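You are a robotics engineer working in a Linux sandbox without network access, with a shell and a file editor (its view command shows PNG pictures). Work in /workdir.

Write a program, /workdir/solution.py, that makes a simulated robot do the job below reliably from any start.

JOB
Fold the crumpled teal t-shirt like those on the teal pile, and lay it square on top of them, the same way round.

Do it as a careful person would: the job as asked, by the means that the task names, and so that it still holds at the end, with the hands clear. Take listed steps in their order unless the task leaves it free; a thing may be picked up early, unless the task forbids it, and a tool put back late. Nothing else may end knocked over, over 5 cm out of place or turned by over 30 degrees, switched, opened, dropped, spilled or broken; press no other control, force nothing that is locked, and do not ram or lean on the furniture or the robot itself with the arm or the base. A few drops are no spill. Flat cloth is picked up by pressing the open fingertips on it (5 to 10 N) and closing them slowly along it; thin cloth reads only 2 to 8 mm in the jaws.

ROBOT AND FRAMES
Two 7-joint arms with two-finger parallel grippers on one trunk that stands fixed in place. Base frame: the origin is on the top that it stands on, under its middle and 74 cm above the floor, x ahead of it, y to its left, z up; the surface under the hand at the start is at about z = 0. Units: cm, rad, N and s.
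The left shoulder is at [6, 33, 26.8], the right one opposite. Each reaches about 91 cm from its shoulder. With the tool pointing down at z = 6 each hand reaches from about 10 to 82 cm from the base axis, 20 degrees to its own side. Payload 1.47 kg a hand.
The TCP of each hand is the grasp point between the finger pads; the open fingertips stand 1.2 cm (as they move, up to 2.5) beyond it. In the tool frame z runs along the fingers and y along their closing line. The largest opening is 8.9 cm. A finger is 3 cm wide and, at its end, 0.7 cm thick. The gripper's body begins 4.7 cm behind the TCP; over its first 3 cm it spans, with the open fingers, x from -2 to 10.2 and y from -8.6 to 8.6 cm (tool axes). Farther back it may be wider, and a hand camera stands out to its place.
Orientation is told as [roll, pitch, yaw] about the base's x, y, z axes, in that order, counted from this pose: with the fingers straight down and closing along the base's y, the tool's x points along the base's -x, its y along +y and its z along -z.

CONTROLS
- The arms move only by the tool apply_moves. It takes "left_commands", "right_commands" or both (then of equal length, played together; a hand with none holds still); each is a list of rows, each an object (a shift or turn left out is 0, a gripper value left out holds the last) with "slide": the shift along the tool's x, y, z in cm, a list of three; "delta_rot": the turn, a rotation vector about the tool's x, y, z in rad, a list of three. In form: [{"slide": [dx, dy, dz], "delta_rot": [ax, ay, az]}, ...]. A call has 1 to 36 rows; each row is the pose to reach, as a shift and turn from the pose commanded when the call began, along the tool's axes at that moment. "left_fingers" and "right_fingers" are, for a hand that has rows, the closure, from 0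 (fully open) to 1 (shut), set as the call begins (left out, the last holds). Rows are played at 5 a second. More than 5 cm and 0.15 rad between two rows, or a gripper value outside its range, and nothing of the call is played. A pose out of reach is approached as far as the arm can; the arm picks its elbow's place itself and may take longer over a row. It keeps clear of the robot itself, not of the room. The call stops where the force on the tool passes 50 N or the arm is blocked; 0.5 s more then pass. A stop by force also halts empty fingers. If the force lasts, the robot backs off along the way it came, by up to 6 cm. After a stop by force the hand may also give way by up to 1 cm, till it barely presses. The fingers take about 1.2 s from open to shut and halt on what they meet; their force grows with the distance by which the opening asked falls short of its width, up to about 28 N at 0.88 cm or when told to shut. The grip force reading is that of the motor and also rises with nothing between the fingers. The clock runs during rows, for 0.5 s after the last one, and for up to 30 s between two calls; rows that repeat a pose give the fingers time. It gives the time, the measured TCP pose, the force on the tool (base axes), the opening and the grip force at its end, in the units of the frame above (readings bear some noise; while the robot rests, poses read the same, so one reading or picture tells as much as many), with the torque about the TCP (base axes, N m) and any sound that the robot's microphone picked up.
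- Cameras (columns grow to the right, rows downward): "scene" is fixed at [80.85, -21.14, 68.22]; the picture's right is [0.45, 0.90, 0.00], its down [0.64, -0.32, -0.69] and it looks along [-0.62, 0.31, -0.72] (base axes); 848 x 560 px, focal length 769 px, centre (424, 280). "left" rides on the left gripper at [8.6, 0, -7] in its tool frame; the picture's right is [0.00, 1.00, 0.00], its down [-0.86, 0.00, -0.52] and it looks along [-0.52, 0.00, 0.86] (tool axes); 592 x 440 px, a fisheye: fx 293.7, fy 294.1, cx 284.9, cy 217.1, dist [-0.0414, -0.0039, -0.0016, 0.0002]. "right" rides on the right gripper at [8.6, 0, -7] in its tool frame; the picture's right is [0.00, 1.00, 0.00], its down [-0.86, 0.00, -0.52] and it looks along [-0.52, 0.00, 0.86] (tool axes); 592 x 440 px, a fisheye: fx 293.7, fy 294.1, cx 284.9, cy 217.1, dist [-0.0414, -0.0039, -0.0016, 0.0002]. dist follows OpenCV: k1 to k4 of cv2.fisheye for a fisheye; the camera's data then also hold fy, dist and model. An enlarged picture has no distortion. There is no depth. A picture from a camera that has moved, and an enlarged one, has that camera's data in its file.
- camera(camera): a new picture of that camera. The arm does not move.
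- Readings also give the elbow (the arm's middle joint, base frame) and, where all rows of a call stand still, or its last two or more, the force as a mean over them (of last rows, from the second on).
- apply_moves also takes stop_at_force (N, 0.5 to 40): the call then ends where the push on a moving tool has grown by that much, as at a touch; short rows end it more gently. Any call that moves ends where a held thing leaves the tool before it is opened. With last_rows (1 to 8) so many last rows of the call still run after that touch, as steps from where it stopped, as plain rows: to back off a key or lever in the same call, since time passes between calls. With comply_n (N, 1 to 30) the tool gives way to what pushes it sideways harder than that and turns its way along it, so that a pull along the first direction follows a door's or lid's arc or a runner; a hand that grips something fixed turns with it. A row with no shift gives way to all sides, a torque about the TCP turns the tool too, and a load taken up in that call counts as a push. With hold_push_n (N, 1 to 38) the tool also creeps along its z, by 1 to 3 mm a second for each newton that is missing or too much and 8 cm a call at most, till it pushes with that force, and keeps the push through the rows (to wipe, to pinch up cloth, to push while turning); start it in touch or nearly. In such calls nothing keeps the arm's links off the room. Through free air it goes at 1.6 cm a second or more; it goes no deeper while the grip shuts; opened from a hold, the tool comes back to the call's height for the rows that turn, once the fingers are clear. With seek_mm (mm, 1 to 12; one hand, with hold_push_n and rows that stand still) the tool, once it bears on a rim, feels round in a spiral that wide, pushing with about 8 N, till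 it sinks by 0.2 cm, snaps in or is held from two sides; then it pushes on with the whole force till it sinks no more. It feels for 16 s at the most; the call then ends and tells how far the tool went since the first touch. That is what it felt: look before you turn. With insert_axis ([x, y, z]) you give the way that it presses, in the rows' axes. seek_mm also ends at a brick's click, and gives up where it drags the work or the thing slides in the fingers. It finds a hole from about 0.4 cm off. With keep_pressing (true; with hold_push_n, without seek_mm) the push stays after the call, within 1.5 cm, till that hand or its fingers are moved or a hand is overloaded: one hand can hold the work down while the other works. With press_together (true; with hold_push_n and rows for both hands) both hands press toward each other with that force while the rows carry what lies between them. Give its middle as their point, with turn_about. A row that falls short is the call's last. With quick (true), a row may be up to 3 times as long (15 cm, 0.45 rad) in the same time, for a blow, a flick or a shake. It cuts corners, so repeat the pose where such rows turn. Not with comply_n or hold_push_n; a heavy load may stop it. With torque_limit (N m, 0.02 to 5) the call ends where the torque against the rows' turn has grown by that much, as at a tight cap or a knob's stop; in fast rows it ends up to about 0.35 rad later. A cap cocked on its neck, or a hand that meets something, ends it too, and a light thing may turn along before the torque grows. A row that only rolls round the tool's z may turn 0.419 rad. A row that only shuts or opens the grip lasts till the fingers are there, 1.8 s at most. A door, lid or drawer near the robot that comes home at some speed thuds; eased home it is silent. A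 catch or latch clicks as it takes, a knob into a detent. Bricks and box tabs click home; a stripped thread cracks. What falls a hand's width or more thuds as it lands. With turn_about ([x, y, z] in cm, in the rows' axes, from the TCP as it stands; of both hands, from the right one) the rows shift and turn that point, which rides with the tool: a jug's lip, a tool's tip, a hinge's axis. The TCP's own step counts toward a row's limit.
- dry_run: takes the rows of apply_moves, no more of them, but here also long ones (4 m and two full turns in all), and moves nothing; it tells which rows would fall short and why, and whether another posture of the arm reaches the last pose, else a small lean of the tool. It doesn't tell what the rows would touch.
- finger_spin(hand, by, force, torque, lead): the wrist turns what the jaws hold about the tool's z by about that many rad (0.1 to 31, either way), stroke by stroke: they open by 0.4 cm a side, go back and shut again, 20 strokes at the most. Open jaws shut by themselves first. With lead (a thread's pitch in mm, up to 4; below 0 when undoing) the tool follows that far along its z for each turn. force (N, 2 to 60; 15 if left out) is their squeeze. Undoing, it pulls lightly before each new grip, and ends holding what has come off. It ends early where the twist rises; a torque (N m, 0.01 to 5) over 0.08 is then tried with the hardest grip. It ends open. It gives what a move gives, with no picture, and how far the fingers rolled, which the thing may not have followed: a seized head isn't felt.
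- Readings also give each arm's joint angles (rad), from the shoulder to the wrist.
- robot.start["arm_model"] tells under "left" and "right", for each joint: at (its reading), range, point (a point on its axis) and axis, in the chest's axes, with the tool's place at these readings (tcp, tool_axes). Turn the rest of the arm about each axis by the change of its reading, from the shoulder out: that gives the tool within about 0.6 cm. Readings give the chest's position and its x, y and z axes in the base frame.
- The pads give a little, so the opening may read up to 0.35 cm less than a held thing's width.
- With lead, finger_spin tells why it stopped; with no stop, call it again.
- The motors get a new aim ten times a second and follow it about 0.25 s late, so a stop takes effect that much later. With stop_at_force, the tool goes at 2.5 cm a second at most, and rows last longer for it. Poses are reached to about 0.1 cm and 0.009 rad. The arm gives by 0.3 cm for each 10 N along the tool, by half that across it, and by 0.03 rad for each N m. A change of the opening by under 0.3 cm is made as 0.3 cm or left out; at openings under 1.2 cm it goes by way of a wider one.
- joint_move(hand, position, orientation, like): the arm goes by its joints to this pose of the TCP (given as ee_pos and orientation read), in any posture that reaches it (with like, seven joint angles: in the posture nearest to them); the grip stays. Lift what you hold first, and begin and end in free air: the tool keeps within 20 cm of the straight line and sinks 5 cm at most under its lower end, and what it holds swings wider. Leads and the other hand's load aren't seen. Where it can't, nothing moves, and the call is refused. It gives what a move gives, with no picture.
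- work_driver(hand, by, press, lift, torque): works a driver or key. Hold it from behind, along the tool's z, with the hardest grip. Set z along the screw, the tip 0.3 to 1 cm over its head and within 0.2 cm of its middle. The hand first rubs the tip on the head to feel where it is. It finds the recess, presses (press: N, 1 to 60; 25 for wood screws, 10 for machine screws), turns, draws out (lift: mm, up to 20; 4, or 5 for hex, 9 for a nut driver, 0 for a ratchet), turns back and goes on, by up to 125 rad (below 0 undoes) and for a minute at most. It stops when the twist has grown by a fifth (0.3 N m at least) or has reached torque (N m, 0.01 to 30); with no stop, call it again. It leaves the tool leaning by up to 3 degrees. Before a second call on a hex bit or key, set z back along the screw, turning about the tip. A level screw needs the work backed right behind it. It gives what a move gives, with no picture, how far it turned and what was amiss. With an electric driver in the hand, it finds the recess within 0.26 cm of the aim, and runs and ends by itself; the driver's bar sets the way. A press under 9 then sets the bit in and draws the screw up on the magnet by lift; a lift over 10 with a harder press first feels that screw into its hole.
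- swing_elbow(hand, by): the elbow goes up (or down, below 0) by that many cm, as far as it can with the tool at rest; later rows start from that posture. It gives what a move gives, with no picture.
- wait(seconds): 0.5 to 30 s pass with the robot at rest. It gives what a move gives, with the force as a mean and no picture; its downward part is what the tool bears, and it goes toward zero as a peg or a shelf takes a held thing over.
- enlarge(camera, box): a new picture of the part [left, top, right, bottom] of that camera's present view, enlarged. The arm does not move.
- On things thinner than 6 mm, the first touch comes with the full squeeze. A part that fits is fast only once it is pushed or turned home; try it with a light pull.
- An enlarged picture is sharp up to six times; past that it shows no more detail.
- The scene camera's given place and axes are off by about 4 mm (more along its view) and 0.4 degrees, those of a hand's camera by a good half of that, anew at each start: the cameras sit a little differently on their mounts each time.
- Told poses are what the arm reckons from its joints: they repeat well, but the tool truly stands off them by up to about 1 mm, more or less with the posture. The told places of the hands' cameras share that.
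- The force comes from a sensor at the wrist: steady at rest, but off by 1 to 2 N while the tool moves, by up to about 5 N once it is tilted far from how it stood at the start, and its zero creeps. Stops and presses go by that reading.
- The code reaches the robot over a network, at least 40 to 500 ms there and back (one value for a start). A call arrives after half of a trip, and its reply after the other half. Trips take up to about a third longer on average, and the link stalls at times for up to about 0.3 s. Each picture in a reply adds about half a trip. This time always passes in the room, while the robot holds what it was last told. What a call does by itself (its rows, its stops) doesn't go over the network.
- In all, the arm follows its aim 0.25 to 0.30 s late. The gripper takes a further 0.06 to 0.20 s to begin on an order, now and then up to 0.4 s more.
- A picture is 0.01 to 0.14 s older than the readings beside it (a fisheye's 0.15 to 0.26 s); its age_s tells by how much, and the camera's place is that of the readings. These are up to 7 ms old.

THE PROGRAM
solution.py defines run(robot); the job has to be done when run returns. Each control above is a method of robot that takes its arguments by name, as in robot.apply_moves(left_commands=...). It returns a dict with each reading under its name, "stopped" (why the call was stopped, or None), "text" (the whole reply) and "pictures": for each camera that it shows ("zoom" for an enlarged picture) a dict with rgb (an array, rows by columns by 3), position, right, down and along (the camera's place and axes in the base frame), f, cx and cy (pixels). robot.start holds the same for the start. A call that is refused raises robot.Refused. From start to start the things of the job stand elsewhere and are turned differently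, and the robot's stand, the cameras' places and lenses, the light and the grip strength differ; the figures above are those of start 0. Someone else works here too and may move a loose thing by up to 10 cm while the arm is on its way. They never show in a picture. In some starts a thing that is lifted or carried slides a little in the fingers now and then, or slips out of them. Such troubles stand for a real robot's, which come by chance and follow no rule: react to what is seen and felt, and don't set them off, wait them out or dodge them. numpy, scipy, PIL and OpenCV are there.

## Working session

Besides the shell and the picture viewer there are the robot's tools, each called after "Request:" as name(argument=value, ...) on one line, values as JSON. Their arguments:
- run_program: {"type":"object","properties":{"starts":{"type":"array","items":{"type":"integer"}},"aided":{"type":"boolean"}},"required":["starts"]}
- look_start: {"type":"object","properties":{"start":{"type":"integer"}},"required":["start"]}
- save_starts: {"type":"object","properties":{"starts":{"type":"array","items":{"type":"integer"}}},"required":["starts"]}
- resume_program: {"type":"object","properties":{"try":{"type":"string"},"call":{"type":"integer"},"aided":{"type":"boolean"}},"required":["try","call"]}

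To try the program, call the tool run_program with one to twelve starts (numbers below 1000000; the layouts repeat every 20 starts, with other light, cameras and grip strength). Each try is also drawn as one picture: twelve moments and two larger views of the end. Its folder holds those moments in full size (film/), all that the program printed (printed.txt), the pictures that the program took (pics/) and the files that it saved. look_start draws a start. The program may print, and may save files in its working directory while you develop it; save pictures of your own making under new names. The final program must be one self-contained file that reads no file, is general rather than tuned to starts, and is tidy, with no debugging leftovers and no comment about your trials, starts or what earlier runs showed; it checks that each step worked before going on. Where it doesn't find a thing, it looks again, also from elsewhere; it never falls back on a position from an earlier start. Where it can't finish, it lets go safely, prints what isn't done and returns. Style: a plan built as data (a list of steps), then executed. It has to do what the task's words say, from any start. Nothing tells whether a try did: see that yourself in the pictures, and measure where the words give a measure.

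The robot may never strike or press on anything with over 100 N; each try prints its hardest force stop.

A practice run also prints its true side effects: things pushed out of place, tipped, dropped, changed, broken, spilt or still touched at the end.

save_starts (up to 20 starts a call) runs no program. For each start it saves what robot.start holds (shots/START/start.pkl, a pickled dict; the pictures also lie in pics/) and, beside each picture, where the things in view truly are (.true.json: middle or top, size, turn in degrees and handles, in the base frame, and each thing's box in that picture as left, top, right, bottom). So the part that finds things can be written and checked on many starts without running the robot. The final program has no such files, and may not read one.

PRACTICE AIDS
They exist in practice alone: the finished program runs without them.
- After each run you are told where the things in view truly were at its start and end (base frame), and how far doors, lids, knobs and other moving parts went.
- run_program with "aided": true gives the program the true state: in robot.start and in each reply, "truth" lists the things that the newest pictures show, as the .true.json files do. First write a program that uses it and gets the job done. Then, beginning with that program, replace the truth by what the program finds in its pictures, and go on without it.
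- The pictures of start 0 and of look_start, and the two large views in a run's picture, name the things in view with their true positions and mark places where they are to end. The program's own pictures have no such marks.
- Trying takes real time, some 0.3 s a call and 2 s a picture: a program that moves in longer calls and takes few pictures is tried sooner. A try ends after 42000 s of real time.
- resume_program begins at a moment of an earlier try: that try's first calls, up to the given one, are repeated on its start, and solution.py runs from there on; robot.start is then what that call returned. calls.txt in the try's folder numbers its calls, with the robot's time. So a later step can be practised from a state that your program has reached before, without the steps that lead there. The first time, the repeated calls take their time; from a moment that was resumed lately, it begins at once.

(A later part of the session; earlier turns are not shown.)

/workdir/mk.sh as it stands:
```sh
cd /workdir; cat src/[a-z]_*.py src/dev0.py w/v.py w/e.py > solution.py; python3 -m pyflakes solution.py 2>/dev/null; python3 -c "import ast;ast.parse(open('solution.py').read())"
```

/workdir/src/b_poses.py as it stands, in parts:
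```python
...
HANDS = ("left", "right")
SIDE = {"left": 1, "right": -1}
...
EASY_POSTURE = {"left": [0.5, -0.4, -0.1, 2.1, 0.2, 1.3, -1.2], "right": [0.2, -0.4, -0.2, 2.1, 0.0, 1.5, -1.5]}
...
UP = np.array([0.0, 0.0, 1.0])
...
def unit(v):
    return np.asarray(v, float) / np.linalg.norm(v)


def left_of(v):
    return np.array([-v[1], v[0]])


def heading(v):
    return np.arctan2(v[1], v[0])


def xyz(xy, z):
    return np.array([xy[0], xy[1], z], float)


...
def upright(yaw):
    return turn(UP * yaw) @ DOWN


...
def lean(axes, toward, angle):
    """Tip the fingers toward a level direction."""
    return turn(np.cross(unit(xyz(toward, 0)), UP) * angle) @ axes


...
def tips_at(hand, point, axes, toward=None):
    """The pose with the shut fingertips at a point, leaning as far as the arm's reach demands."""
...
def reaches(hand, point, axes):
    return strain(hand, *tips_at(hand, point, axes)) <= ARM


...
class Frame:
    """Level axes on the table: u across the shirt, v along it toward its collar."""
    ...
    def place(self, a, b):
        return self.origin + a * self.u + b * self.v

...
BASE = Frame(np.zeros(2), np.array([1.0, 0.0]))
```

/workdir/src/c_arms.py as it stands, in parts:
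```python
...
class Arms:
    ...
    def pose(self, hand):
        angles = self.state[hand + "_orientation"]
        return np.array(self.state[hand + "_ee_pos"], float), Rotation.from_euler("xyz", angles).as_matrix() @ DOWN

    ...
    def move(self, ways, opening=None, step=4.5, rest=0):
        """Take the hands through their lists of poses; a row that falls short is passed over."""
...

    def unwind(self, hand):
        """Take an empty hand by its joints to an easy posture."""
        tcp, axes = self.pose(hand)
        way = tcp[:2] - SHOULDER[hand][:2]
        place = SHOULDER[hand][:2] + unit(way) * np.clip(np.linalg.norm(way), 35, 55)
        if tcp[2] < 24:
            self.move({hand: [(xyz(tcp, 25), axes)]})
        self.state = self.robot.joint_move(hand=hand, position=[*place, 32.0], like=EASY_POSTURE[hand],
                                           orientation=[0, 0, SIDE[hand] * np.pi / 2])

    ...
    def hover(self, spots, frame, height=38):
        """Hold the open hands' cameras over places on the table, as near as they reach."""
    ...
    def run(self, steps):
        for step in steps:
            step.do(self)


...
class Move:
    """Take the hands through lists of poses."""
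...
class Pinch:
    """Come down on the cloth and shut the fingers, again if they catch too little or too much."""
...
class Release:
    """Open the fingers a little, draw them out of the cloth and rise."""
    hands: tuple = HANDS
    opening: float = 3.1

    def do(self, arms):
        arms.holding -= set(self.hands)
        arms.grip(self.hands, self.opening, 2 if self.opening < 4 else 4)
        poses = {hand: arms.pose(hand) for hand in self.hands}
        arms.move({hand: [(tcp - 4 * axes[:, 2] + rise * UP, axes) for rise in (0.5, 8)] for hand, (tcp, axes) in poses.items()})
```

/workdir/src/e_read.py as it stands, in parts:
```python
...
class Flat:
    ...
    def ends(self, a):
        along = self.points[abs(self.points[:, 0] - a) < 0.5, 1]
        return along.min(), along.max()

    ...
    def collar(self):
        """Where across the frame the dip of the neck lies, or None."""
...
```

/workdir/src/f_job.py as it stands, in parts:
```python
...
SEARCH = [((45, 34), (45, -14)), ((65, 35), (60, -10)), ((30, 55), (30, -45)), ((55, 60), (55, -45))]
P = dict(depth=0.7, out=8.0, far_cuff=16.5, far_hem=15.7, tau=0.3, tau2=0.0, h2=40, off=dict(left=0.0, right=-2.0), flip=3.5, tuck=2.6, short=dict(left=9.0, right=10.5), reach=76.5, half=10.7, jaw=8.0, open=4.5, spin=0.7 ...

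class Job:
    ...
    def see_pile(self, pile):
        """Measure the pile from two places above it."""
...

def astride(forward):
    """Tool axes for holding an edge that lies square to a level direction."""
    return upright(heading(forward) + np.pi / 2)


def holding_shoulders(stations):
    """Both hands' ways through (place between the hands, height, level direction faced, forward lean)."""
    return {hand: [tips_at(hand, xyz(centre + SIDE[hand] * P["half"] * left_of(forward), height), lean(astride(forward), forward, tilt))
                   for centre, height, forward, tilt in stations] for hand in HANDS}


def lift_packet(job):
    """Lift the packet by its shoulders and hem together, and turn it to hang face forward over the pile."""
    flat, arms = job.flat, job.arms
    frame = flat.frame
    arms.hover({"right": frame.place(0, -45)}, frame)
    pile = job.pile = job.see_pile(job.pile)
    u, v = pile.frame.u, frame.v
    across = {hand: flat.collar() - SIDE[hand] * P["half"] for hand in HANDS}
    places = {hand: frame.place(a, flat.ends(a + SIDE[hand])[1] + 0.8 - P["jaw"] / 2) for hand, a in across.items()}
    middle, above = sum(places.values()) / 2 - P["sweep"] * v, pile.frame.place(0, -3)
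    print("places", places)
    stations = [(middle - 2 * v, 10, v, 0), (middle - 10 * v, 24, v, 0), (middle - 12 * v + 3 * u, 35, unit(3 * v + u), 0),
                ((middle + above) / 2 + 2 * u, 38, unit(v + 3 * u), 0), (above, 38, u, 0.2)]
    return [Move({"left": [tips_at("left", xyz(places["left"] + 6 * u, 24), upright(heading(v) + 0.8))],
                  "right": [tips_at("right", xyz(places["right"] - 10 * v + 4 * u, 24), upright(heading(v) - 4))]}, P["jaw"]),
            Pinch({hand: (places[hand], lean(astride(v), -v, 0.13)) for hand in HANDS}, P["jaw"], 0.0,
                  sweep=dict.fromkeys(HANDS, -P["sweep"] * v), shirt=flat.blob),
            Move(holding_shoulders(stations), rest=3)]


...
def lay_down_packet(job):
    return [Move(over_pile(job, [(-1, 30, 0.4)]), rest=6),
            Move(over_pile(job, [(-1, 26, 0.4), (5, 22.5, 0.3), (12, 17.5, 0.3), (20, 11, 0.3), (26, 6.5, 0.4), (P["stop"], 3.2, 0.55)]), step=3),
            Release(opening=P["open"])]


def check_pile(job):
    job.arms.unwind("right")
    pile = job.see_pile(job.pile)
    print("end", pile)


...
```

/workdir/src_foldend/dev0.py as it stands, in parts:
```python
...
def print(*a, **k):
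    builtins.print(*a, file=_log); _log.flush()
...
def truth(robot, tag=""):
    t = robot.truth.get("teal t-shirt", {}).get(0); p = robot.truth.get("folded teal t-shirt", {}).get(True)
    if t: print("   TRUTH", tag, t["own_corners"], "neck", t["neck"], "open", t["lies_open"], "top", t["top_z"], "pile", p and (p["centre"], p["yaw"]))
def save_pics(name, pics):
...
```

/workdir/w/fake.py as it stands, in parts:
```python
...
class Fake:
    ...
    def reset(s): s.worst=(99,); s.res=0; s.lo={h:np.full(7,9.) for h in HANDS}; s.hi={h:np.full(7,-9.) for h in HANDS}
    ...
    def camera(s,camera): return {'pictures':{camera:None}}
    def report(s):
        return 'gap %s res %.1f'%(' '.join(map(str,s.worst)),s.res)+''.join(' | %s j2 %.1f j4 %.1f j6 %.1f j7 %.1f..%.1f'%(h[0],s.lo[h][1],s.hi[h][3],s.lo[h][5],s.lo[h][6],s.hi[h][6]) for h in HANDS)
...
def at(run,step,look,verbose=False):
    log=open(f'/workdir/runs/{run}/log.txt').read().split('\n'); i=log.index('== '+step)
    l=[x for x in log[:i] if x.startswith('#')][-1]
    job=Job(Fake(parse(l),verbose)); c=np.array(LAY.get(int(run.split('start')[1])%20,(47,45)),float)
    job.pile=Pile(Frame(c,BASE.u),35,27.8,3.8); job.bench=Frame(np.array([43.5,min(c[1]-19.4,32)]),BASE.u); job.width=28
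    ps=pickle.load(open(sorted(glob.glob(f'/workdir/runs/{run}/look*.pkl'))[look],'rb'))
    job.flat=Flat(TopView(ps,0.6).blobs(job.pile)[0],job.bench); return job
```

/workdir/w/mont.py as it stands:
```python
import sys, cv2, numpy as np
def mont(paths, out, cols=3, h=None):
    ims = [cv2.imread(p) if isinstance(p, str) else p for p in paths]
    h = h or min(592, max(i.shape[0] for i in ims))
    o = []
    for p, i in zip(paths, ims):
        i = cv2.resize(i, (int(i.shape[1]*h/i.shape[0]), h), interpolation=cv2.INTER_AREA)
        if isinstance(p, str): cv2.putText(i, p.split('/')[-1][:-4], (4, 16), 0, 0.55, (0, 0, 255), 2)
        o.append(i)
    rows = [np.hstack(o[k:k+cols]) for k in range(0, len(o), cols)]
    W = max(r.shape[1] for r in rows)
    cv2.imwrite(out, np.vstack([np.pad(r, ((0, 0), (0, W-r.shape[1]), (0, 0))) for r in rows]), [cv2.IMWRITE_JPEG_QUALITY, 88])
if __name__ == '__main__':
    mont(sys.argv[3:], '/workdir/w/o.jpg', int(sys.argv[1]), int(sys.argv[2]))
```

View /workdir/w/o.jpg

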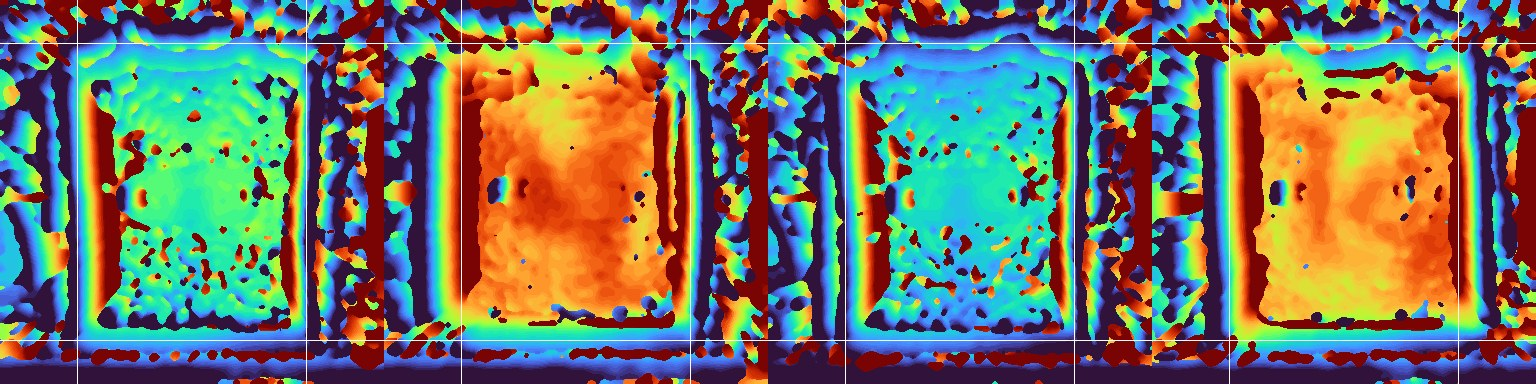

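```bash
cd /workdir; for s in 100 102 108 112; do echo $s; grep -E "TRUTH|^flat|^back|^places" runs/031_start$s/log.txt | tail -n 8 | cut -c1-190; done; ls runs/031_start100/film; python3 w/mont.py 2 560 runs/031_start100/pics/136_scene.png runs/031_start100/pics/142_scene.png
```

```text
100
flat Frame(origin=array([57.31, 24.8 ]), u=array([ 1.  , -0.01])) len 67.2 collar -14.905908761008373 sides [[-27.3, -0.1], [-27.8, -0.0], [-28.2, -0.2], [-28.3, 0.1], [-28.7, 0.1], [-28.4, 
   TRUTH  [[48.7, -42.9, 1.7], [36.6, -42.9, 1.0], [44.9, 9.7, 2.6], [38.6, 12.1, 1.1]] neck [42.4, 23.2, 0.2] open 0.55 top 4.9 pile ([47.0, 45.0, 2.9], 91.0)
back 1.5 half 11.60185779405263
flat Frame(origin=array([59.09, 22.4 ]), u=array([ 1.  , -0.01])) len 34.6 collar -16.49201827202897 sides [[-28.6, -1.4], [-31.0, 0.2], [-30.9, 0.1], [-30.6, -0.4]]
   TRUTH  [[51.7, 18.7, 0.6], [35.5, 16.7, 3.7], [45.4, 7.2, 2.0], [38.9, 9.7, 0.6]] neck [42.7, 20.9, 0.2] open 0.3 top 5.1 pile ([47.0, 45.0, 2.9], 91.0)
places {'left': array([31.86, 17.81]), 'right': array([53.26, 17.99])}
   TRUTH  [[46.4, 33.1, 39.9], [44.7, 49.8, 38.3], [44.0, 42.7, 20.8], [47.9, 44.3, 28.5]] neck [47.9, 41.5, 40.1] open 0.07 top 40.9 pile ([47.0, 45.0, 2.9], 91.0)
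   TRUTH  [[30.4, 35.6, 4.6], [32.1, 51.4, 4.5], [50.4, 45.5, 4.4], [46.3, 41.6, 4.4]] neck [30.8, 45.1, 4.1] open 0.29 top 8.5 pile ([47.0, 45.0, 2.9], 91.0)
102
flat Frame(origin=array([58.2, 24.2]), u=array([ 1.  , -0.03])) len 68.0 collar -14.388859571083758 sides [[-29.2, 0.2], [-28.9, 0.1], [-28.6, -0.2], [-28.1, -0.0], [-28.6, 0.1], [-28.4, -0.
   TRUTH  [[45.5, -43.4, 1.6], [33.7, -43.7, 2.7], [46.4, 9.1, 2.3], [38.4, 11.6, 0.9]] neck [44.0, 22.5, 0.2] open 0.56 top 4.5 pile ([47.0, 44.9, 2.9], 91.0)
back 1.5 half 11.42275928845518
flat Frame(origin=array([58.76, 21.8 ]), u=array([1.  , 0.01])) len 35.5 collar -14.361176988977677 sides [[-29.4, -0.2], [-31.1, -0.1], [-31.2, 0.2], [-31.2, -0.5]]
   TRUTH  [[50.6, 16.0, 1.4], [34.8, 15.0, 2.4], [46.8, 6.5, 1.9], [38.9, 9.1, 0.8]] neck [44.5, 20.0, 0.2] open 0.3 top 4.8 pile ([47.0, 44.9, 2.9], 91.0)
places {'left': array([33.75, 17.18]), 'right': array([55.16, 17.02])}
   TRUTH  [[44.3, 33.8, 40.0], [47.0, 51.5, 38.1], [46.2, 42.2, 24.7], [47.7, 45.5, 29.1]] neck [47.2, 40.7, 39.9] open 0.07 top 41.2 pile ([47.0, 44.9, 2.9], 91.0)
   TRUTH  [[32.5, 38.9, 4.6], [33.1, 54.8, 4.9], [47.7, 46.1, 4.5], [44.2, 47.7, 5.7]] neck [31.6, 44.5, 4.1] open 0.28 top 8.6 pile ([47.0, 44.9, 2.9], 91.0)
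108
   TRUTH  [[49.1, -39.3, 1.1], [36.6, -37.9, 1.5], [23.2, 12.8, 0.1], [36.4, 14.4, 1.2]] neck [43.4, 27.4, 0.2] open 0.56 top 3.2 pile ([42.0, 49.9, 2.9], 91.0)
flat Frame(origin=array([56.6, 29.6]), u=array([1.  , 0.01])) len 67.6 collar -13.000987668007117 sides [[-25.7, 0.1], [-26.2, 0.0], [-26.5, -0.1], [-27.2, -0.1], [-27.3, -0.0], [-27.3, 0.1]
   TRUTH  [[49.1, -39.3, 1.1], [36.6, -37.9, 1.5], [47.3, 13.8, 1.5], [36.4, 14.4, 1.1]] neck [43.4, 27.4, 0.2] open 0.53 top 4.1 pile ([42.0, 49.9, 2.9], 91.0)
back 5.5 half 10.702455870589876
flat Frame(origin=array([58.39, 22.8 ]), u=array([1.  , 0.02])) len 35.2 collar -14.286795232094313 sides [[-26.7, -1.1], [-28.6, 0.0], [-29.6, 0.2], [-29.6, -0.6]]
   TRUTH  [[51.0, 18.5, 0.7], [36.0, 17.8, 1.4], [48.1, 7.1, 1.1], [37.1, 7.7, 0.9]] neck [44.0, 20.6, 0.2] open 0.28 top 4.6 pile ([42.0, 49.9, 2.9], 91.0)
places {'left': array([33.5 , 18.37]), 'right': array([54.92, 17.84])}
   TRUTH  [[42.1, 39.0, 40.8], [41.8, 55.8, 40.1], [39.4, 42.5, 28.3], [42.7, 52.6, 29.0]] neck [43.7, 46.9, 39.4] open 0.07 top 42.6 pile ([42.0, 49.9, 2.9], 91.0)
112
   TRUTH  [[49.9, -42.6, 1.3], [36.8, -39.2, 2.9], [25.1, 12.3, 0.1], [36.4, 10.8, 0.5]] neck [42.9, 23.9, 0.2] open 0.52 top 4.5 pile ([37.0, 44.9, 2.9], 91.0)
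flat Frame(origin=array([56.45, 25.6 ]), u=array([1.  , 0.02])) len 65.7 collar -13.146613844868797 sides [[-25.2, 0.1], [-25.7, 0.1], [-26.3, -0.1], [-27.2, -0.0], [-27.4, 0.2], [-27.4, 0.1
   TRUTH  [[49.9, -42.6, 1.3], [37.0, -39.1, 2.8], [47.0, 10.7, 2.6], [36.4, 10.8, 0.6]] neck [42.9, 23.9, 0.2] open 0.5 top 4.5 pile ([37.0, 44.9, 2.9], 91.0)
back 1.5 half 10.006908775864861
flat Frame(origin=array([58.2, 23. ]), u=array([1.  , 0.04])) len 33.9 collar -14.394596727257884 sides [[-26.9, -1.0], [-28.8, 0.5], [-29.3, -0.1], [-25.2, -1.0]]
   TRUTH  [[51.2, 16.0, 3.6], [37.0, 20.1, 2.6], [47.9, 8.5, 1.9], [37.1, 8.4, 0.5]] neck [43.5, 21.6, 0.2] open 0.27 top 5.6 pile ([37.0, 44.9, 2.9], 91.0)
places {'left': array([33.25, 18.56]), 'right': array([54.68, 18.25])}
   TRUTH  [[36.1, 34.0, 41.6], [36.9, 47.8, 42.3], [33.7, 37.9, 26.4], [38.2, 45.5, 26.3]] neck [37.5, 41.4, 40.6] open 0.08 top 42.8 pile ([37.0, 44.9, 2.9], 91.0)
00_0s.png
01_18s.png
02_38s.png
03_47s.png
04_65s.png
05_82s.png
06_99s.png
07_118s.png
08_139s.png
09_163s.png
10_195s.png
11_214s.png
```

View /workdir/w/o.jpg

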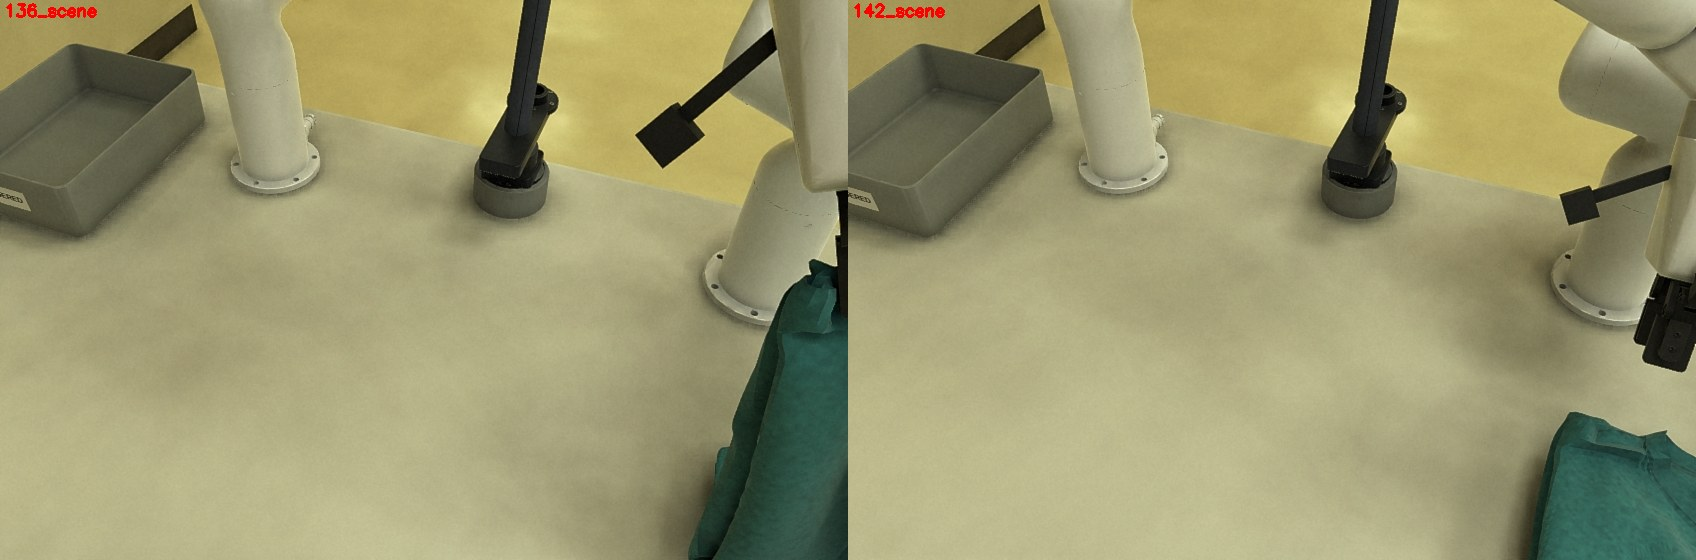

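```bash
cd /workdir; python3 - <<'E'
s=open('src/dev0.py').read()
s=s.replace('''"pile", p and (p["centre"], p["yaw"]))''','''"pile", p and (p["centre"], p["yaw"]), "box", t["corners"], t["centre"])''')
open('src/dev0.py','w').write(s)
s=open('src/c_arms.py').read()
s=s.replace('''    def unwind(self, hand):
        """Take an empty hand by its joints to an easy posture."""''','''    def unwind(self, hand, posture=None):
        """Take an empty hand by its joints to an easy posture."""''').replace("like=EASY_POSTURE[hand]","like=posture or EASY_POSTURE[hand]")
open('src/c_arms.py','w').write(s)
E
cat > w/t5.py <<'E'
exec(open('/workdir/w/fake.py').read())
import builtins
def lift(job,lt,tilt):
    flat, arms = job.flat, job.arms
    frame = flat.frame; pile=job.pile
    u, v = pile.frame.u, frame.v
    across = {hand: flat.collar() - SIDE[hand] * P["half"] for hand in HANDS}
    places = {hand: frame.place(a, flat.ends(a + SIDE[hand])[1] + 0.6 - P["jaw"] / 2) for hand, a in across.items()}
    middle, above = sum(places.values()) / 2 - P["sweep"] * v, pile.frame.place(-5, -3)
    stations = [(middle - 1 * v, 10, v, -lt/2), (middle - 6 * v, 24, v, -lt), (middle - 8 * v + 3 * u, 35, unit(3 * v + u), -lt),
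                ((middle + above) / 2 + 2 * u, 38, unit(v + 3 * u), 0), (above, 38, u, 0.2)]
    return [Move({"left": [tips_at("left", xyz(places["left"] + 6 * u, 24), upright(heading(v) + 0.8))],
                  "right": [tips_at("right", xyz(places["right"] - 10 * v + 4 * u, 24), upright(heading(v) - 4))]}, P["jaw"]),
            Pinch({hand: (places[hand], lean(astride(v), -v, tilt)) for hand in HANDS}, P["jaw"], 0.0,
                  sweep=dict.fromkeys(HANDS, -P["sweep"] * v), shirt=flat.blob),
            Move(holding_shoulders(stations), rest=3)]
P.update(jaw=8.6,sweep=3.9)
for post in ([0.2,-0.4,-0.2,2.1,0,1.5,-1.5],[-0.3,-0.1,0.4,1.8,0,1.5,-1.5],[-0.6,0.3,0.8,1.6,-0.2,1.5,-1.5]):
    job=at('031_start104','lift_packet',5,False); job.arms.robot.verbose=True
    job.arms.hover({'right':np.array([50,-25.])},BASE); job.arms.unwind('left'); job.arms.unwind('right',post)
    job.arms.robot.reset(); job.arms.run(lift(job,0.0,0.06)); print(job.arms.robot.report())
    job.arms.robot.reset(); job.arms.run(lay_down_packet(job)[:2]); print(job.arms.robot.report())
E
python3 w/t5.py
```

```text
   44,25,38 o-0.0,0.4,1.6 j-0.1,-0.3,0.1,2.0,0.4,1.5,-1.6 e2,32,56 | 50,-31,38 o0.0,0.3,-1.6 j1.3,-0.4,-1.2,1.8,-0.0,1.5,-1.4 e8,-43,55 33.6 cam cam
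   44,25,32 o0.0,0.0,1.6 j0.4,-0.3,-0.2,2.1,-0.1,1.4,-1.3 e3,35,56 | 50,-31,38 o0.0,0.3,-1.6 j1.3,-0.4,-1.2,1.8,-0.0,1.5,-1.4 e8,-43,55
   44,25,32 o0.0,0.0,1.6 j0.4,-0.3,-0.2,2.1,-0.1,1.4,-1.3 e3,35,56 | 50,-31,32 o0.0,0.0,-1.6 j0.2,-0.1,-0.2,1.9,-0.0,1.4,-1.5 e7,-34,57
   41,18,27 o0.0,-0.0,2.4 j0.4,-0.3,0.0,2.3,0.0,1.2,-0.3 e2,34,56 | 61,7,26 o0.0,0.1,-2.4 j0.6,0.7,0.0,1.0,-0.0,1.3,-0.1 e24,-20,46 13.9 cam hand
   35,18,7 o0.1,-0.0,-3.1 j0.3,-0.2,0.2,2.8,0.2,0.5,0.4 e6,32,57 | 57,17,7 o0.1,0.1,-3.1 j0.9,1.0,-0.1,1.0,-0.0,1.1,0.8 e24,-12,38 11.5 cam hand
   35,18,2 o0.1,-0.0,-3.1 j0.3,0.0,0.2,2.8,0.2,0.3,0.4 e11,30,56 | 57,17,2 o0.1,0.1,-3.1 j0.9,1.1,-0.1,1.0,-0.0,1.0,0.8 e24,-11,35 11.7 cam hand
   35,14,3 o0.1,-0.0,-3.1 j0.4,0.0,0.2,2.7,0.1,0.4,0.5 e12,30,56 | 57,13,3 o0.1,0.1,-3.1 j0.9,1.0,-0.1,1.2,-0.0,0.9,0.8 e24,-13,40 11.7 cam hand
   41,58,40 o-0.2,-0.0,1.6 j0.3,-0.4,-0.8,1.9,-0.2,1.4,-2.0 e-1,39,55 | 41,35,40 o-0.5,-0.5,1.6 j1.3,0.6,-0.3,1.0,-0.0,0.9,2.8 e13,-12,47 10.5 cam hand
gap 10.5 cam hand res 0.0 | l j2 -0.4 j4 2.8 j6 0.3 j7 -2.0..0.7 | r j2 -0.1 j4 1.9 j6 0.9 j7 -1.3..2.8
   58,61,36 o-0.4,-0.0,1.6 j0.4,0.2,-1.1,1.6,0.5,1.1,-2.4 e16,34,55 | 57,38,34 o-1.2,-0.8,1.9 j1.4,1.2,-1.0,0.9,0.2,0.1,3.1 e15,-6,36 17.3 cam hand
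   33,61,9 o-0.5,-0.0,1.6 j0.3,-0.5,-1.4,2.8,-0.0,0.2,-2.6 e-5,42,53 | 33,39,9 o-0.6,-0.2,1.6 j1.7,1.2,-0.7,1.0,0.1,0.8,3.0 e6,-4,34 12.6 col wr
gap 12.6 col wr res 0.0 | l j2 -0.5 j4 2.8 j6 0.2 j7 -2.6..-2.0 | r j2 0.6 j4 1.2 j6 0.0 j7 2.7..3.1
   44,25,38 o-0.0,0.4,1.6 j-0.1,-0.3,0.1,2.0,0.4,1.5,-1.6 e2,32,56 | 50,-31,38 o0.0,0.3,-1.6 j1.3,-0.4,-1.2,1.8,-0.0,1.5,-1.4 e8,-43,55 33.6 cam cam
   44,25,32 o0.0,0.0,1.6 j0.4,-0.3,-0.2,2.1,-0.1,1.4,-1.3 e3,35,56 | 50,-31,38 o0.0,0.3,-1.6 j1.3,-0.4,-1.2,1.8,-0.0,1.5,-1.4 e8,-43,55
   44,25,32 o0.0,0.0,1.6 j0.4,-0.3,-0.2,2.1,-0.1,1.4,-1.3 e3,35,56 | 50,-31,32 o0.0,-0.0,-1.6 j-0.3,-0.1,0.4,1.9,0.1,1.4,-1.6 e7,-32,57
   41,18,27 o0.0,-0.0,2.4 j0.4,-0.3,0.0,2.3,0.0,1.2,-0.3 e2,34,56 | 61,7,26 o0.0,0.1,-2.4 j0.4,0.7,0.5,1.0,-0.4,1.4,0.0 e27,-23,46 13.9 cam hand
   35,18,7 o0.1,-0.0,-3.1 j0.3,-0.2,0.2,2.8,0.2,0.5,0.4 e6,32,57 | 57,17,7 o0.1,0.1,-3.1 j0.7,1.0,0.3,1.0,-0.4,1.1,1.0 e27,-14,37 11.5 cam hand
   35,18,2 o0.1,-0.0,-3.1 j0.3,0.0,0.2,2.8,0.2,0.3,0.4 e11,30,56 | 57,17,2 o0.1,0.1,-3.1 j0.7,1.1,0.3,1.0,-0.4,1.1,1.0 e27,-14,35 11.7 cam hand
   35,14,3 o0.1,-0.0,-3.1 j0.4,0.0,0.2,2.7,0.1,0.4,0.5 e12,30,56 | 57,13,3 o0.1,0.1,-3.1 j0.6,1.0,0.3,1.2,-0.5,1.0,1.0 e27,-17,39 11.7 cam hand
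   41,58,40 o-0.2,-0.0,1.6 j0.3,-0.4,-0.8,1.9,-0.2,1.4,-2.0 e-1,39,55 | 41,35,40 o-0.5,-0.5,1.6 j1.1,0.6,0.2,0.9,-0.4,1.0,2.9 e16,-14,47 10.5 cam hand
gap 10.5 cam hand res 0.0 | l j2 -0.4 j4 2.8 j6 0.3 j7 -2.0..0.7 | r j2 -0.1 j4 1.9 j6 1.0 j7 -1.4..2.9
   58,61,36 o-0.4,-0.0,1.6 j0.4,0.2,-1.1,1.6,0.5,1.1,-2.4 e16,34,55 | 57,38,34 o-1.2,-0.8,1.9 j1.4,1.2,-1.0,0.9,0.2,0.1,3.1 e15,-6,36 17.3 cam hand
   33,61,9 o-0.5,-0.0,1.6 j0.3,-0.5,-1.4,2.8,-0.0,0.2,-2.6 e-5,42,53 | 33,39,9 o-0.6,-0.2,1.6 j1.7,1.2,-0.7,1.0,0.1,0.8,3.0 e6,-4,34 12.6 col wr
gap 12.6 col wr res 0.2 | l j2 -0.5 j4 2.8 j6 0.2 j7 -2.6..-2.0 | r j2 0.6 j4 1.1 j6 0.0 j7 2.7..3.1
   44,25,38 o-0.0,0.4,1.6 j-0.1,-0.3,0.1,2.0,0.4,1.5,-1.6 e2,32,56 | 50,-31,38 o0.0,0.3,-1.6 j1.3,-0.4,-1.2,1.8,-0.0,1.5,-1.4 e8,-43,55 33.6 cam cam
   44,25,32 o0.0,0.0,1.6 j0.4,-0.3,-0.2,2.1,-0.1,1.4,-1.3 e3,35,56 | 50,-31,38 o0.0,0.3,-1.6 j1.3,-0.4,-1.2,1.8,-0.0,1.5,-1.4 e8,-43,55
   44,25,32 o0.0,0.0,1.6 j0.4,-0.3,-0.2,2.1,-0.1,1.4,-1.3 e3,35,56 | 50,-31,32 o-0.0,-0.0,-1.6 j-0.8,-0.2,0.8,1.9,0.1,1.4,-1.6 e7,-29,56
   41,18,27 o0.0,-0.0,2.4 j0.4,-0.3,0.0,2.3,0.0,1.2,-0.3 e2,34,56 | 61,7,26 o0.0,0.1,-2.4 j0.2,0.8,0.8,1.0,-0.6,1.4,0.1 e28,-24,45 13.9 cam hand
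   35,18,7 o0.1,-0.0,-3.1 j0.3,-0.2,0.2,2.8,0.2,0.5,0.4 e6,32,57 | 57,17,7 o0.1,0.1,-3.1 j0.6,1.1,0.5,0.9,-0.7,1.2,1.0 e28,-16,36 11.5 cam hand
   35,18,2 o0.1,-0.0,-3.1 j0.3,0.0,0.2,2.8,0.2,0.3,0.4 e11,30,56 | 57,17,2 o0.1,0.1,-3.1 j0.6,1.2,0.5,0.9,-0.7,1.1,1.1 e29,-15,34 11.7 cam hand
   35,14,3 o0.1,-0.0,-3.1 j0.4,0.0,0.2,2.7,0.1,0.4,0.5 e12,30,56 | 57,13,3 o0.1,0.1,-3.1 j0.5,1.0,0.5,1.2,-0.7,1.0,1.1 e29,-18,38 11.7 cam hand
   41,58,40 o-0.2,-0.0,1.6 j0.3,-0.4,-0.8,1.9,-0.2,1.4,-2.0 e-1,39,55 | 41,35,40 o-0.5,-0.5,1.6 j0.9,0.7,0.4,0.9,-0.6,1.0,3.0 e17,-14,47 10.5 cam hand
gap 10.5 cam hand res 0.0 | l j2 -0.4 j4 2.8 j6 0.3 j7 -2.0..0.7 | r j2 -0.1 j4 1.9 j6 1.0 j7 -1.4..3.0
   58,61,36 o-0.4,-0.0,1.6 j0.4,0.2,-1.1,1.6,0.5,1.1,-2.4 e16,34,55 | 57,38,34 o-1.2,-0.8,1.9 j1.4,1.2,-1.0,0.9,0.2,0.1,3.1 e15,-6,36 17.3 cam hand
   33,61,9 o-0.5,-0.0,1.6 j0.3,-0.5,-1.4,2.8,-0.0,0.2,-2.6 e-5,42,53 | 33,39,9 o-0.6,-0.2,1.6 j1.7,1.2,-0.7,1.0,0.1,0.8,3.0 e6,-4,34 12.6 col wr
gap 12.6 col wr res 0.6 | l j2 -0.5 j4 2.8 j6 0.2 j7 -2.6..-2.0 | r j2 0.6 j4 1.1 j6 0.0 j7 2.7..3.1
```

```bash
cd /workdir; python3 - <<'E'
s=open('src/f_job.py').read()
i=s.index('def astride(forward)'); j=s.index('def check_pile')
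s=s[:i]+'''def astride(hand, forward, tilt):
    """Tool axes for holding an edge that lies square to a level direction, leaning that way."""
    return lean(upright(heading(forward) + np.pi / 2 + (0.2 if hand == "right" else 0)), forward, tilt)


def holding_shoulders(stations):
    """Both hands' ways through (place between the hands, height, level direction faced, forward lean)."""
    return {hand: [tips_at(hand, xyz(centre + SIDE[hand] * P["half"] * left_of(forward), height), astride(hand, forward, tilt))
                   for centre, height, forward, tilt in stations] for hand in HANDS}


def lift_packet(job):
    """Lift the packet by its shoulders and hem together, and turn it to hang face forward over the pile."""
    flat, arms = job.flat, job.arms
    frame = flat.frame
    arms.unwind("right")
    pile = job.pile = job.see_pile(job.pile)
    arms.unwind("left")
    u, v = pile.frame.u, frame.v
    across = {hand: flat.collar() - SIDE[hand] * P["half"] for hand in HANDS}
    places = {hand: frame.place(a, flat.ends(a + SIDE[hand])[1] + P["outside"] - P["jaw"] / 2) for hand, a in across.items()}
    sweep = P["jaw"] / 2 - 0.45
    middle, above = sum(places.values()) / 2 - sweep * v, pile.frame.place(0, -3)
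    print("places", places)
    stations = [(middle - 2 * v, 10, v, 0), (middle - 8 * v, 24, v, 0), (middle - 10 * v + 3 * u, 35, unit(3 * v + u), 0),
                ((middle + above) / 2 + 2 * u, 37, unit(v + 3 * u), 0), (above, 37, u, 0.2)]
    return [Move({"left": [tips_at("left", xyz(places["left"] + 6 * u, 24), upright(heading(v) + 0.8))],
                  "right": [tips_at("right", xyz(places["right"] - 10 * v + 4 * u, 24), upright(heading(v) - 4))]}, P["jaw"]),
            Pinch({hand: (places[hand], astride(hand, v, -P["pin"] / P["jaw"])) for hand in HANDS}, P["jaw"], 0.0,
                  sweep=dict.fromkeys(HANDS, -sweep * v), shirt=flat.blob),
            Move(holding_shoulders(stations), rest=3)]


def over_pile(job, path):
    """The hands' ways through (distance short of the pile's fold, height above its top, forward lean)."""
    pile = job.pile
    frame = Frame(pile.frame.place(pile.length / 2, 0), pile.frame.u)
    stations = []
    for short, height, tilt in path:
        while not reaches("right", xyz(frame.place(-short, -P["half"]), pile.top + height), astride("right", frame.u, tilt)):
            short += 0.25
        stations.append((frame.place(-short, 0), pile.top + height, frame.u, tilt))
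    return holding_shoulders(stations)


def lay_down_packet(job):
    """Swing the packet's fold out over the pile's far end, and draw it back as it is laid down."""
    u, drop, stop, tilt = job.pile.frame.u, P["drop"], P["stop"], P["tilt"]
    out = over_pile(job, [(P["turn"], drop + 3, 0.4)])
    start = {hand: [(tcp - xyz(P["run"] * u, 0), axes)] for hand, [(tcp, axes)] in out.items()}
    swing = {hand: [(tcp - sink * UP, axes) for sink in (0, 4.5, 9)] for hand, [(tcp, axes)] in out.items()}
    return [Move(start, rest=8), Move(swing, step=4.8), Peek(),
            Move(over_pile(job, [(stop - 17, 16.5, 0.3), (stop - 10, 11, 0.3), (stop - 4, 6.5, tilt), (stop, 3.2, tilt)]), step=3), Peek(),
            Release(opening=P["open"], draw=False),
            Move(over_pile(job, [(stop + 4, 5, tilt - 0.17), (stop + 5, 10, tilt - 0.2), (stop, 20, 0)]))]


class Peek:
    def do(self, arms):
        arms.robot.camera(camera="left")
        truth(arms.robot, "peek")


'''+s[j:]
s=s.replace('half=10.7, jaw=8.0, open=4.5, spin=0.785, stretch=0.7, drag=1.05, sweep=3.5, stop=30)','half=12.2, jaw=8.0, open=5, spin=0.785, stretch=0.7, drag=1.05, stop=28.5, pin=0.45, outside=0.7, drop=28, tilt=0.35, turn=2, run=14)')
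open('src/f_job.py','w').write(s)
s=open('src/c_arms.py').read()
s=s.replace('''    opening: float = 3.1

''','''    opening: float = 3.1
    draw: bool = True

''').replace('''        poses = {hand: arms.pose(hand) for hand in self.hands}
        arms.move({hand: [(tcp - 4''','''        poses = {hand: arms.pose(hand) for hand in self.hands}
        if self.draw:
            arms.move({hand: [(tcp - 4''')
open('src/c_arms.py','w').write(s)
E
cat > w/t5.py <<'E'
exec(open('/workdir/w/fake.py').read())
Peek.do=lambda s,a:None
for r in ('100','104','108','111','112'):
    job=at('031_start'+r,'lift_packet',5,r in sys.argv)
    for f in (lift_packet,lay_down_packet):
        job.arms.robot.reset(); job.arms.run(f(job)); print(r,job.pile.frame.origin,f.__name__,job.arms.robot.report())
E
python3 w/t5.py 104 112 | grep -v places
```

```text
100 [47. 45.] lift_packet gap 13.5 cam hand res 0.0 | l j2 -0.5 j4 2.9 j6 0.3 j7 -2.4..0.7 | r j2 -0.1 j4 1.9 j6 1.0 j7 -0.9..2.5
100 [47. 45.] lay_down_packet gap 15.8 cam hand res 0.1 | l j2 -0.6 j4 2.8 j6 0.3 j7 -2.4..-1.9 | r j2 0.5 j4 1.5 j6 0.2 j7 2.5..3.1
   44,25,38 o-0.0,0.4,1.6 j-0.1,-0.3,0.1,2.0,0.4,1.5,-1.6 e2,32,56 | 44,-16,32 o0.0,0.0,-1.6 j0.3,-0.2,0.1,2.0,0.0,1.4,-1.2 e5,-33,57
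   51,59,38 o-0.0,0.3,1.6 j-0.5,0.4,-0.3,1.1,0.4,1.9,-2.2 e20,42,52 | 44,-16,32 o0.0,0.0,-1.6 j0.3,-0.2,0.1,2.0,0.0,1.4,-1.2 e5,-33,57 32.5 cam cam
   51,59,32 o-0.0,-0.0,1.6 j0.2,0.2,-0.8,1.6,0.1,1.4,-2.2 e16,35,55 | 44,-16,32 o0.0,0.0,-1.6 j0.3,-0.2,0.1,2.0,0.0,1.4,-1.2 e5,-33,57
   40,18,26 o0.0,0.0,2.4 j0.5,-0.4,-0.1,2.3,-0.0,1.2,-0.3 e1,36,56 | 62,7,26 o0.0,0.1,-2.4 j0.6,0.7,0.1,1.0,-0.1,1.3,-0.1 e25,-20,46 16.8 cam cam
   34,19,7 o0.1,-0.0,-3.1 j0.4,-0.2,0.0,2.8,0.1,0.5,0.4 e5,33,57 | 58,17,7 o0.1,0.1,-2.9 j0.8,1.0,-0.0,0.9,-0.1,1.1,0.6 e25,-13,37 14.6 cam hand
   34,19,2 o0.1,0.0,-3.1 j0.5,-0.0,0.0,2.8,0.2,0.3,0.4 e10,31,56 | 58,17,2 o0.1,0.1,-2.9 j0.8,1.1,-0.0,1.0,-0.1,1.0,0.6 e26,-12,35 14.8 cam cam
   34,15,3 o0.1,-0.0,-3.1 j0.5,-0.0,0.1,2.8,0.1,0.3,0.5 e10,30,56 | 58,13,3 o0.1,0.1,-2.9 j0.8,1.0,-0.0,1.2,-0.1,0.9,0.6 e26,-14,39 14.8 cam cam
   46,59,39 o-0.2,-0.0,1.6 j0.5,-0.2,-1.0,1.7,-0.1,1.4,-2.1 e5,39,56 | 46,34,39 o-0.6,-0.4,1.8 j1.2,0.7,-0.2,1.0,-0.1,0.9,2.5 e15,-13,47 13.0 cam hand
104 [47. 50.] lift_packet gap 13.0 cam hand res 0.0 | l j2 -0.4 j4 2.8 j6 0.3 j7 -2.2..0.8 | r j2 -0.1 j4 1.9 j6 0.9 j7 -1.1..2.5
   46,62,37 o-0.4,0.0,1.6 j0.4,-0.4,-1.0,1.9,-0.1,1.1,-2.1 e0,41,55 | 45,36,35 o-1.3,-0.6,2.0 j1.9,1.1,-1.3,1.5,0.1,-0.0,3.1 e2,-6,39 20.3 cam hand
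   60,62,28 o-0.4,-0.0,1.6 j0.4,0.4,-1.1,1.7,0.8,1.0,-2.6 e21,32,52 | 59,36,26 o-1.3,-0.6,2.0 j1.4,1.3,-1.1,1.0,0.2,-0.1,3.1 e15,-5,32 21.8 cam hand
   35,62,9 o-0.3,0.0,1.6 j1.2,0.1,-2.1,2.6,0.8,0.5,-3.1 e11,34,56 | 35,37,9 o-0.4,-0.1,1.8 j1.5,1.1,-0.4,1.0,0.0,0.9,2.7 e11,-5,36 17.0 cam hand
   35,62,9 o-0.3,0.0,1.6 j1.2,0.1,-2.1,2.6,0.8,0.5,-3.1 e11,34,56 | 35,37,9 o-0.4,-0.1,1.8 j1.5,1.1,-0.4,1.0,0.0,0.9,2.7 e11,-5,36 17.0 cam hand
   36,62,26 o-0.0,-0.0,1.6 j1.1,0.4,-2.1,2.1,0.4,1.3,-2.7 e14,25,54 | 36,37,26 o-0.2,-0.3,1.8 j1.3,0.8,-0.2,1.0,0.2,1.0,2.5 e14,-10,44 13.4 up fore
104 [47. 50.] lay_down_packet gap 13.4 up fore res 0.6 | l j2 -0.4 j4 2.6 j6 0.5 j7 -3.1..-2.1 | r j2 0.6 j4 1.5 j6 -0.1 j7 2.5..3.1
108 [42. 50.] lift_packet gap 13.2 cam hand res 0.0 | l j2 -0.6 j4 2.9 j6 0.3 j7 -2.0..0.7 | r j2 -0.1 j4 1.9 j6 0.9 j7 -1.1..2.6
108 [42. 50.] lay_down_packet gap 14.9 col wr res 0.1 | l j2 -0.6 j4 2.7 j6 0.4 j7 -2.4..-2.0 | r j2 0.5 j4 1.4 j6 0.1 j7 2.5..3.1
111 [42. 45.] lift_packet gap 12.9 cam hand res 0.0 | l j2 -0.5 j4 2.9 j6 0.3 j7 -2.4..0.8 | r j2 -0.1 j4 1.9 j6 1.0 j7 -0.9..2.5
111 [42. 45.] lay_down_packet gap 15.8 cam hand res 0.0 | l j2 -0.8 j4 2.8 j6 0.4 j7 -2.3..-1.9 | r j2 0.5 j4 1.4 j6 0.4 j7 2.6..3.0
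   42,23,38 o0.0,0.3,1.6 j0.1,-0.4,-0.1,2.0,0.3,1.5,-1.5 e-0,34,56 | 42,-8,32 o0.0,0.0,-1.6 j0.4,-0.2,0.2,1.9,0.0,1.4,-1.0 e6,-32,57
   42,55,38 o-0.0,0.3,1.6 j-0.1,-0.0,-0.6,1.6,0.3,1.8,-2.3 e10,36,56 | 42,-8,32 o0.0,0.0,-1.6 j0.4,-0.2,0.2,1.9,0.0,1.4,-1.0 e6,-32,57 23.3 cam cam
   42,55,32 o-0.0,-0.0,1.6 j0.3,-0.3,-0.7,2.0,-0.2,1.4,-2.0 e3,37,56 | 42,-8,32 o0.0,0.0,-1.6 j0.4,-0.2,0.2,1.9,0.0,1.4,-1.0 e6,-32,57
   38,18,26 o0.0,0.0,2.4 j0.3,-0.4,0.1,2.3,0.0,1.2,-0.3 e-1,35,56 | 60,8,26 o0.0,0.1,-2.4 j0.5,0.7,0.2,1.0,-0.1,1.3,-0.1 e25,-21,46 16.2 cam hand
   32,18,7 o0.1,-0.0,-3.1 j0.3,-0.3,0.3,2.9,0.2,0.5,0.4 e3,33,56 | 56,18,7 o0.1,0.1,-2.9 j0.8,1.0,0.0,1.0,-0.2,1.1,0.7 e25,-13,38 14.5 cam cam
   32,18,2 o0.1,-0.0,-3.1 j0.3,-0.1,0.3,2.9,0.2,0.3,0.4 e9,31,56 | 56,18,2 o0.1,0.1,-2.9 j0.8,1.1,0.0,1.0,-0.2,1.0,0.7 e26,-12,35 14.7 cam hand
   32,14,3 o0.1,-0.0,-3.1 j0.3,-0.0,0.3,2.8,0.2,0.3,0.5 e9,30,56 | 56,14,3 o0.1,0.1,-2.9 j0.8,1.0,0.0,1.2,-0.2,0.9,0.6 e25,-14,39 14.8 cam cam
   37,54,39 o-0.2,-0.0,1.6 j0.3,-0.7,-0.7,2.0,-0.4,1.5,-1.8 e-7,41,52 | 36,29,39 o-0.4,-0.2,1.8 j1.2,0.5,-0.1,1.0,-0.2,1.2,2.6 e13,-15,50 13.0 cam hand
112 [37. 45.] lift_packet gap 13.0 cam hand res 0.0 | l j2 -0.7 j4 2.9 j6 0.3 j7 -2.3..0.7 | r j2 -0.1 j4 1.9 j6 0.9 j7 -0.9..2.6
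   38,57,37 o-0.4,0.0,1.6 j0.3,-0.8,-0.8,2.2,-0.4,1.2,-1.9 e-11,42,50 | 37,32,37 o-0.7,-0.3,1.8 j1.4,0.5,-0.2,1.3,-0.6,0.8,3.0 e10,-16,51 18.4 cam hand
   52,57,28 o-0.4,-0.0,1.6 j0.7,-0.4,-1.2,2.1,-0.2,0.8,-1.9 e3,42,55 | 51,32,28 o-0.7,-0.3,1.8 j1.2,0.7,-0.2,1.2,-0.4,0.6,2.8 e16,-12,45 18.8 cam hand
   25,57,9 o-0.3,-0.0,1.6 j-0.1,-0.8,-1.2,2.9,-0.8,0.6,-2.1 e-14,36,49 | 25,33,9 o-0.3,0.1,1.8 j1.4,0.8,-0.1,1.2,-0.3,1.0,2.9 e10,-8,42 12.0 col hand
   25,57,9 o-0.3,-0.0,1.6 j-0.1,-0.8,-1.2,2.9,-0.8,0.6,-2.1 e-14,36,49 | 25,33,9 o-0.3,0.1,1.8 j1.4,0.8,-0.1,1.2,-0.3,1.0,2.9 e10,-8,42 12.0 col hand
   26,57,26 o-0.0,-0.0,1.6 j-0.0,-0.7,-0.7,2.4,-0.4,1.4,-2.0 e-11,36,51 | 26,32,26 o-0.1,-0.1,1.8 j1.2,0.7,0.1,1.0,-0.1,1.3,2.7 e13,-11,46 12.4 col hand
112 [37. 45.] lay_down_packet gap 12.0 col hand res 0.0 | l j2 -1.0 j4 2.9 j6 0.6 j7 -2.1..-1.8 | r j2 0.4 j4 1.3 j6 0.6 j7 2.6..3.0
```

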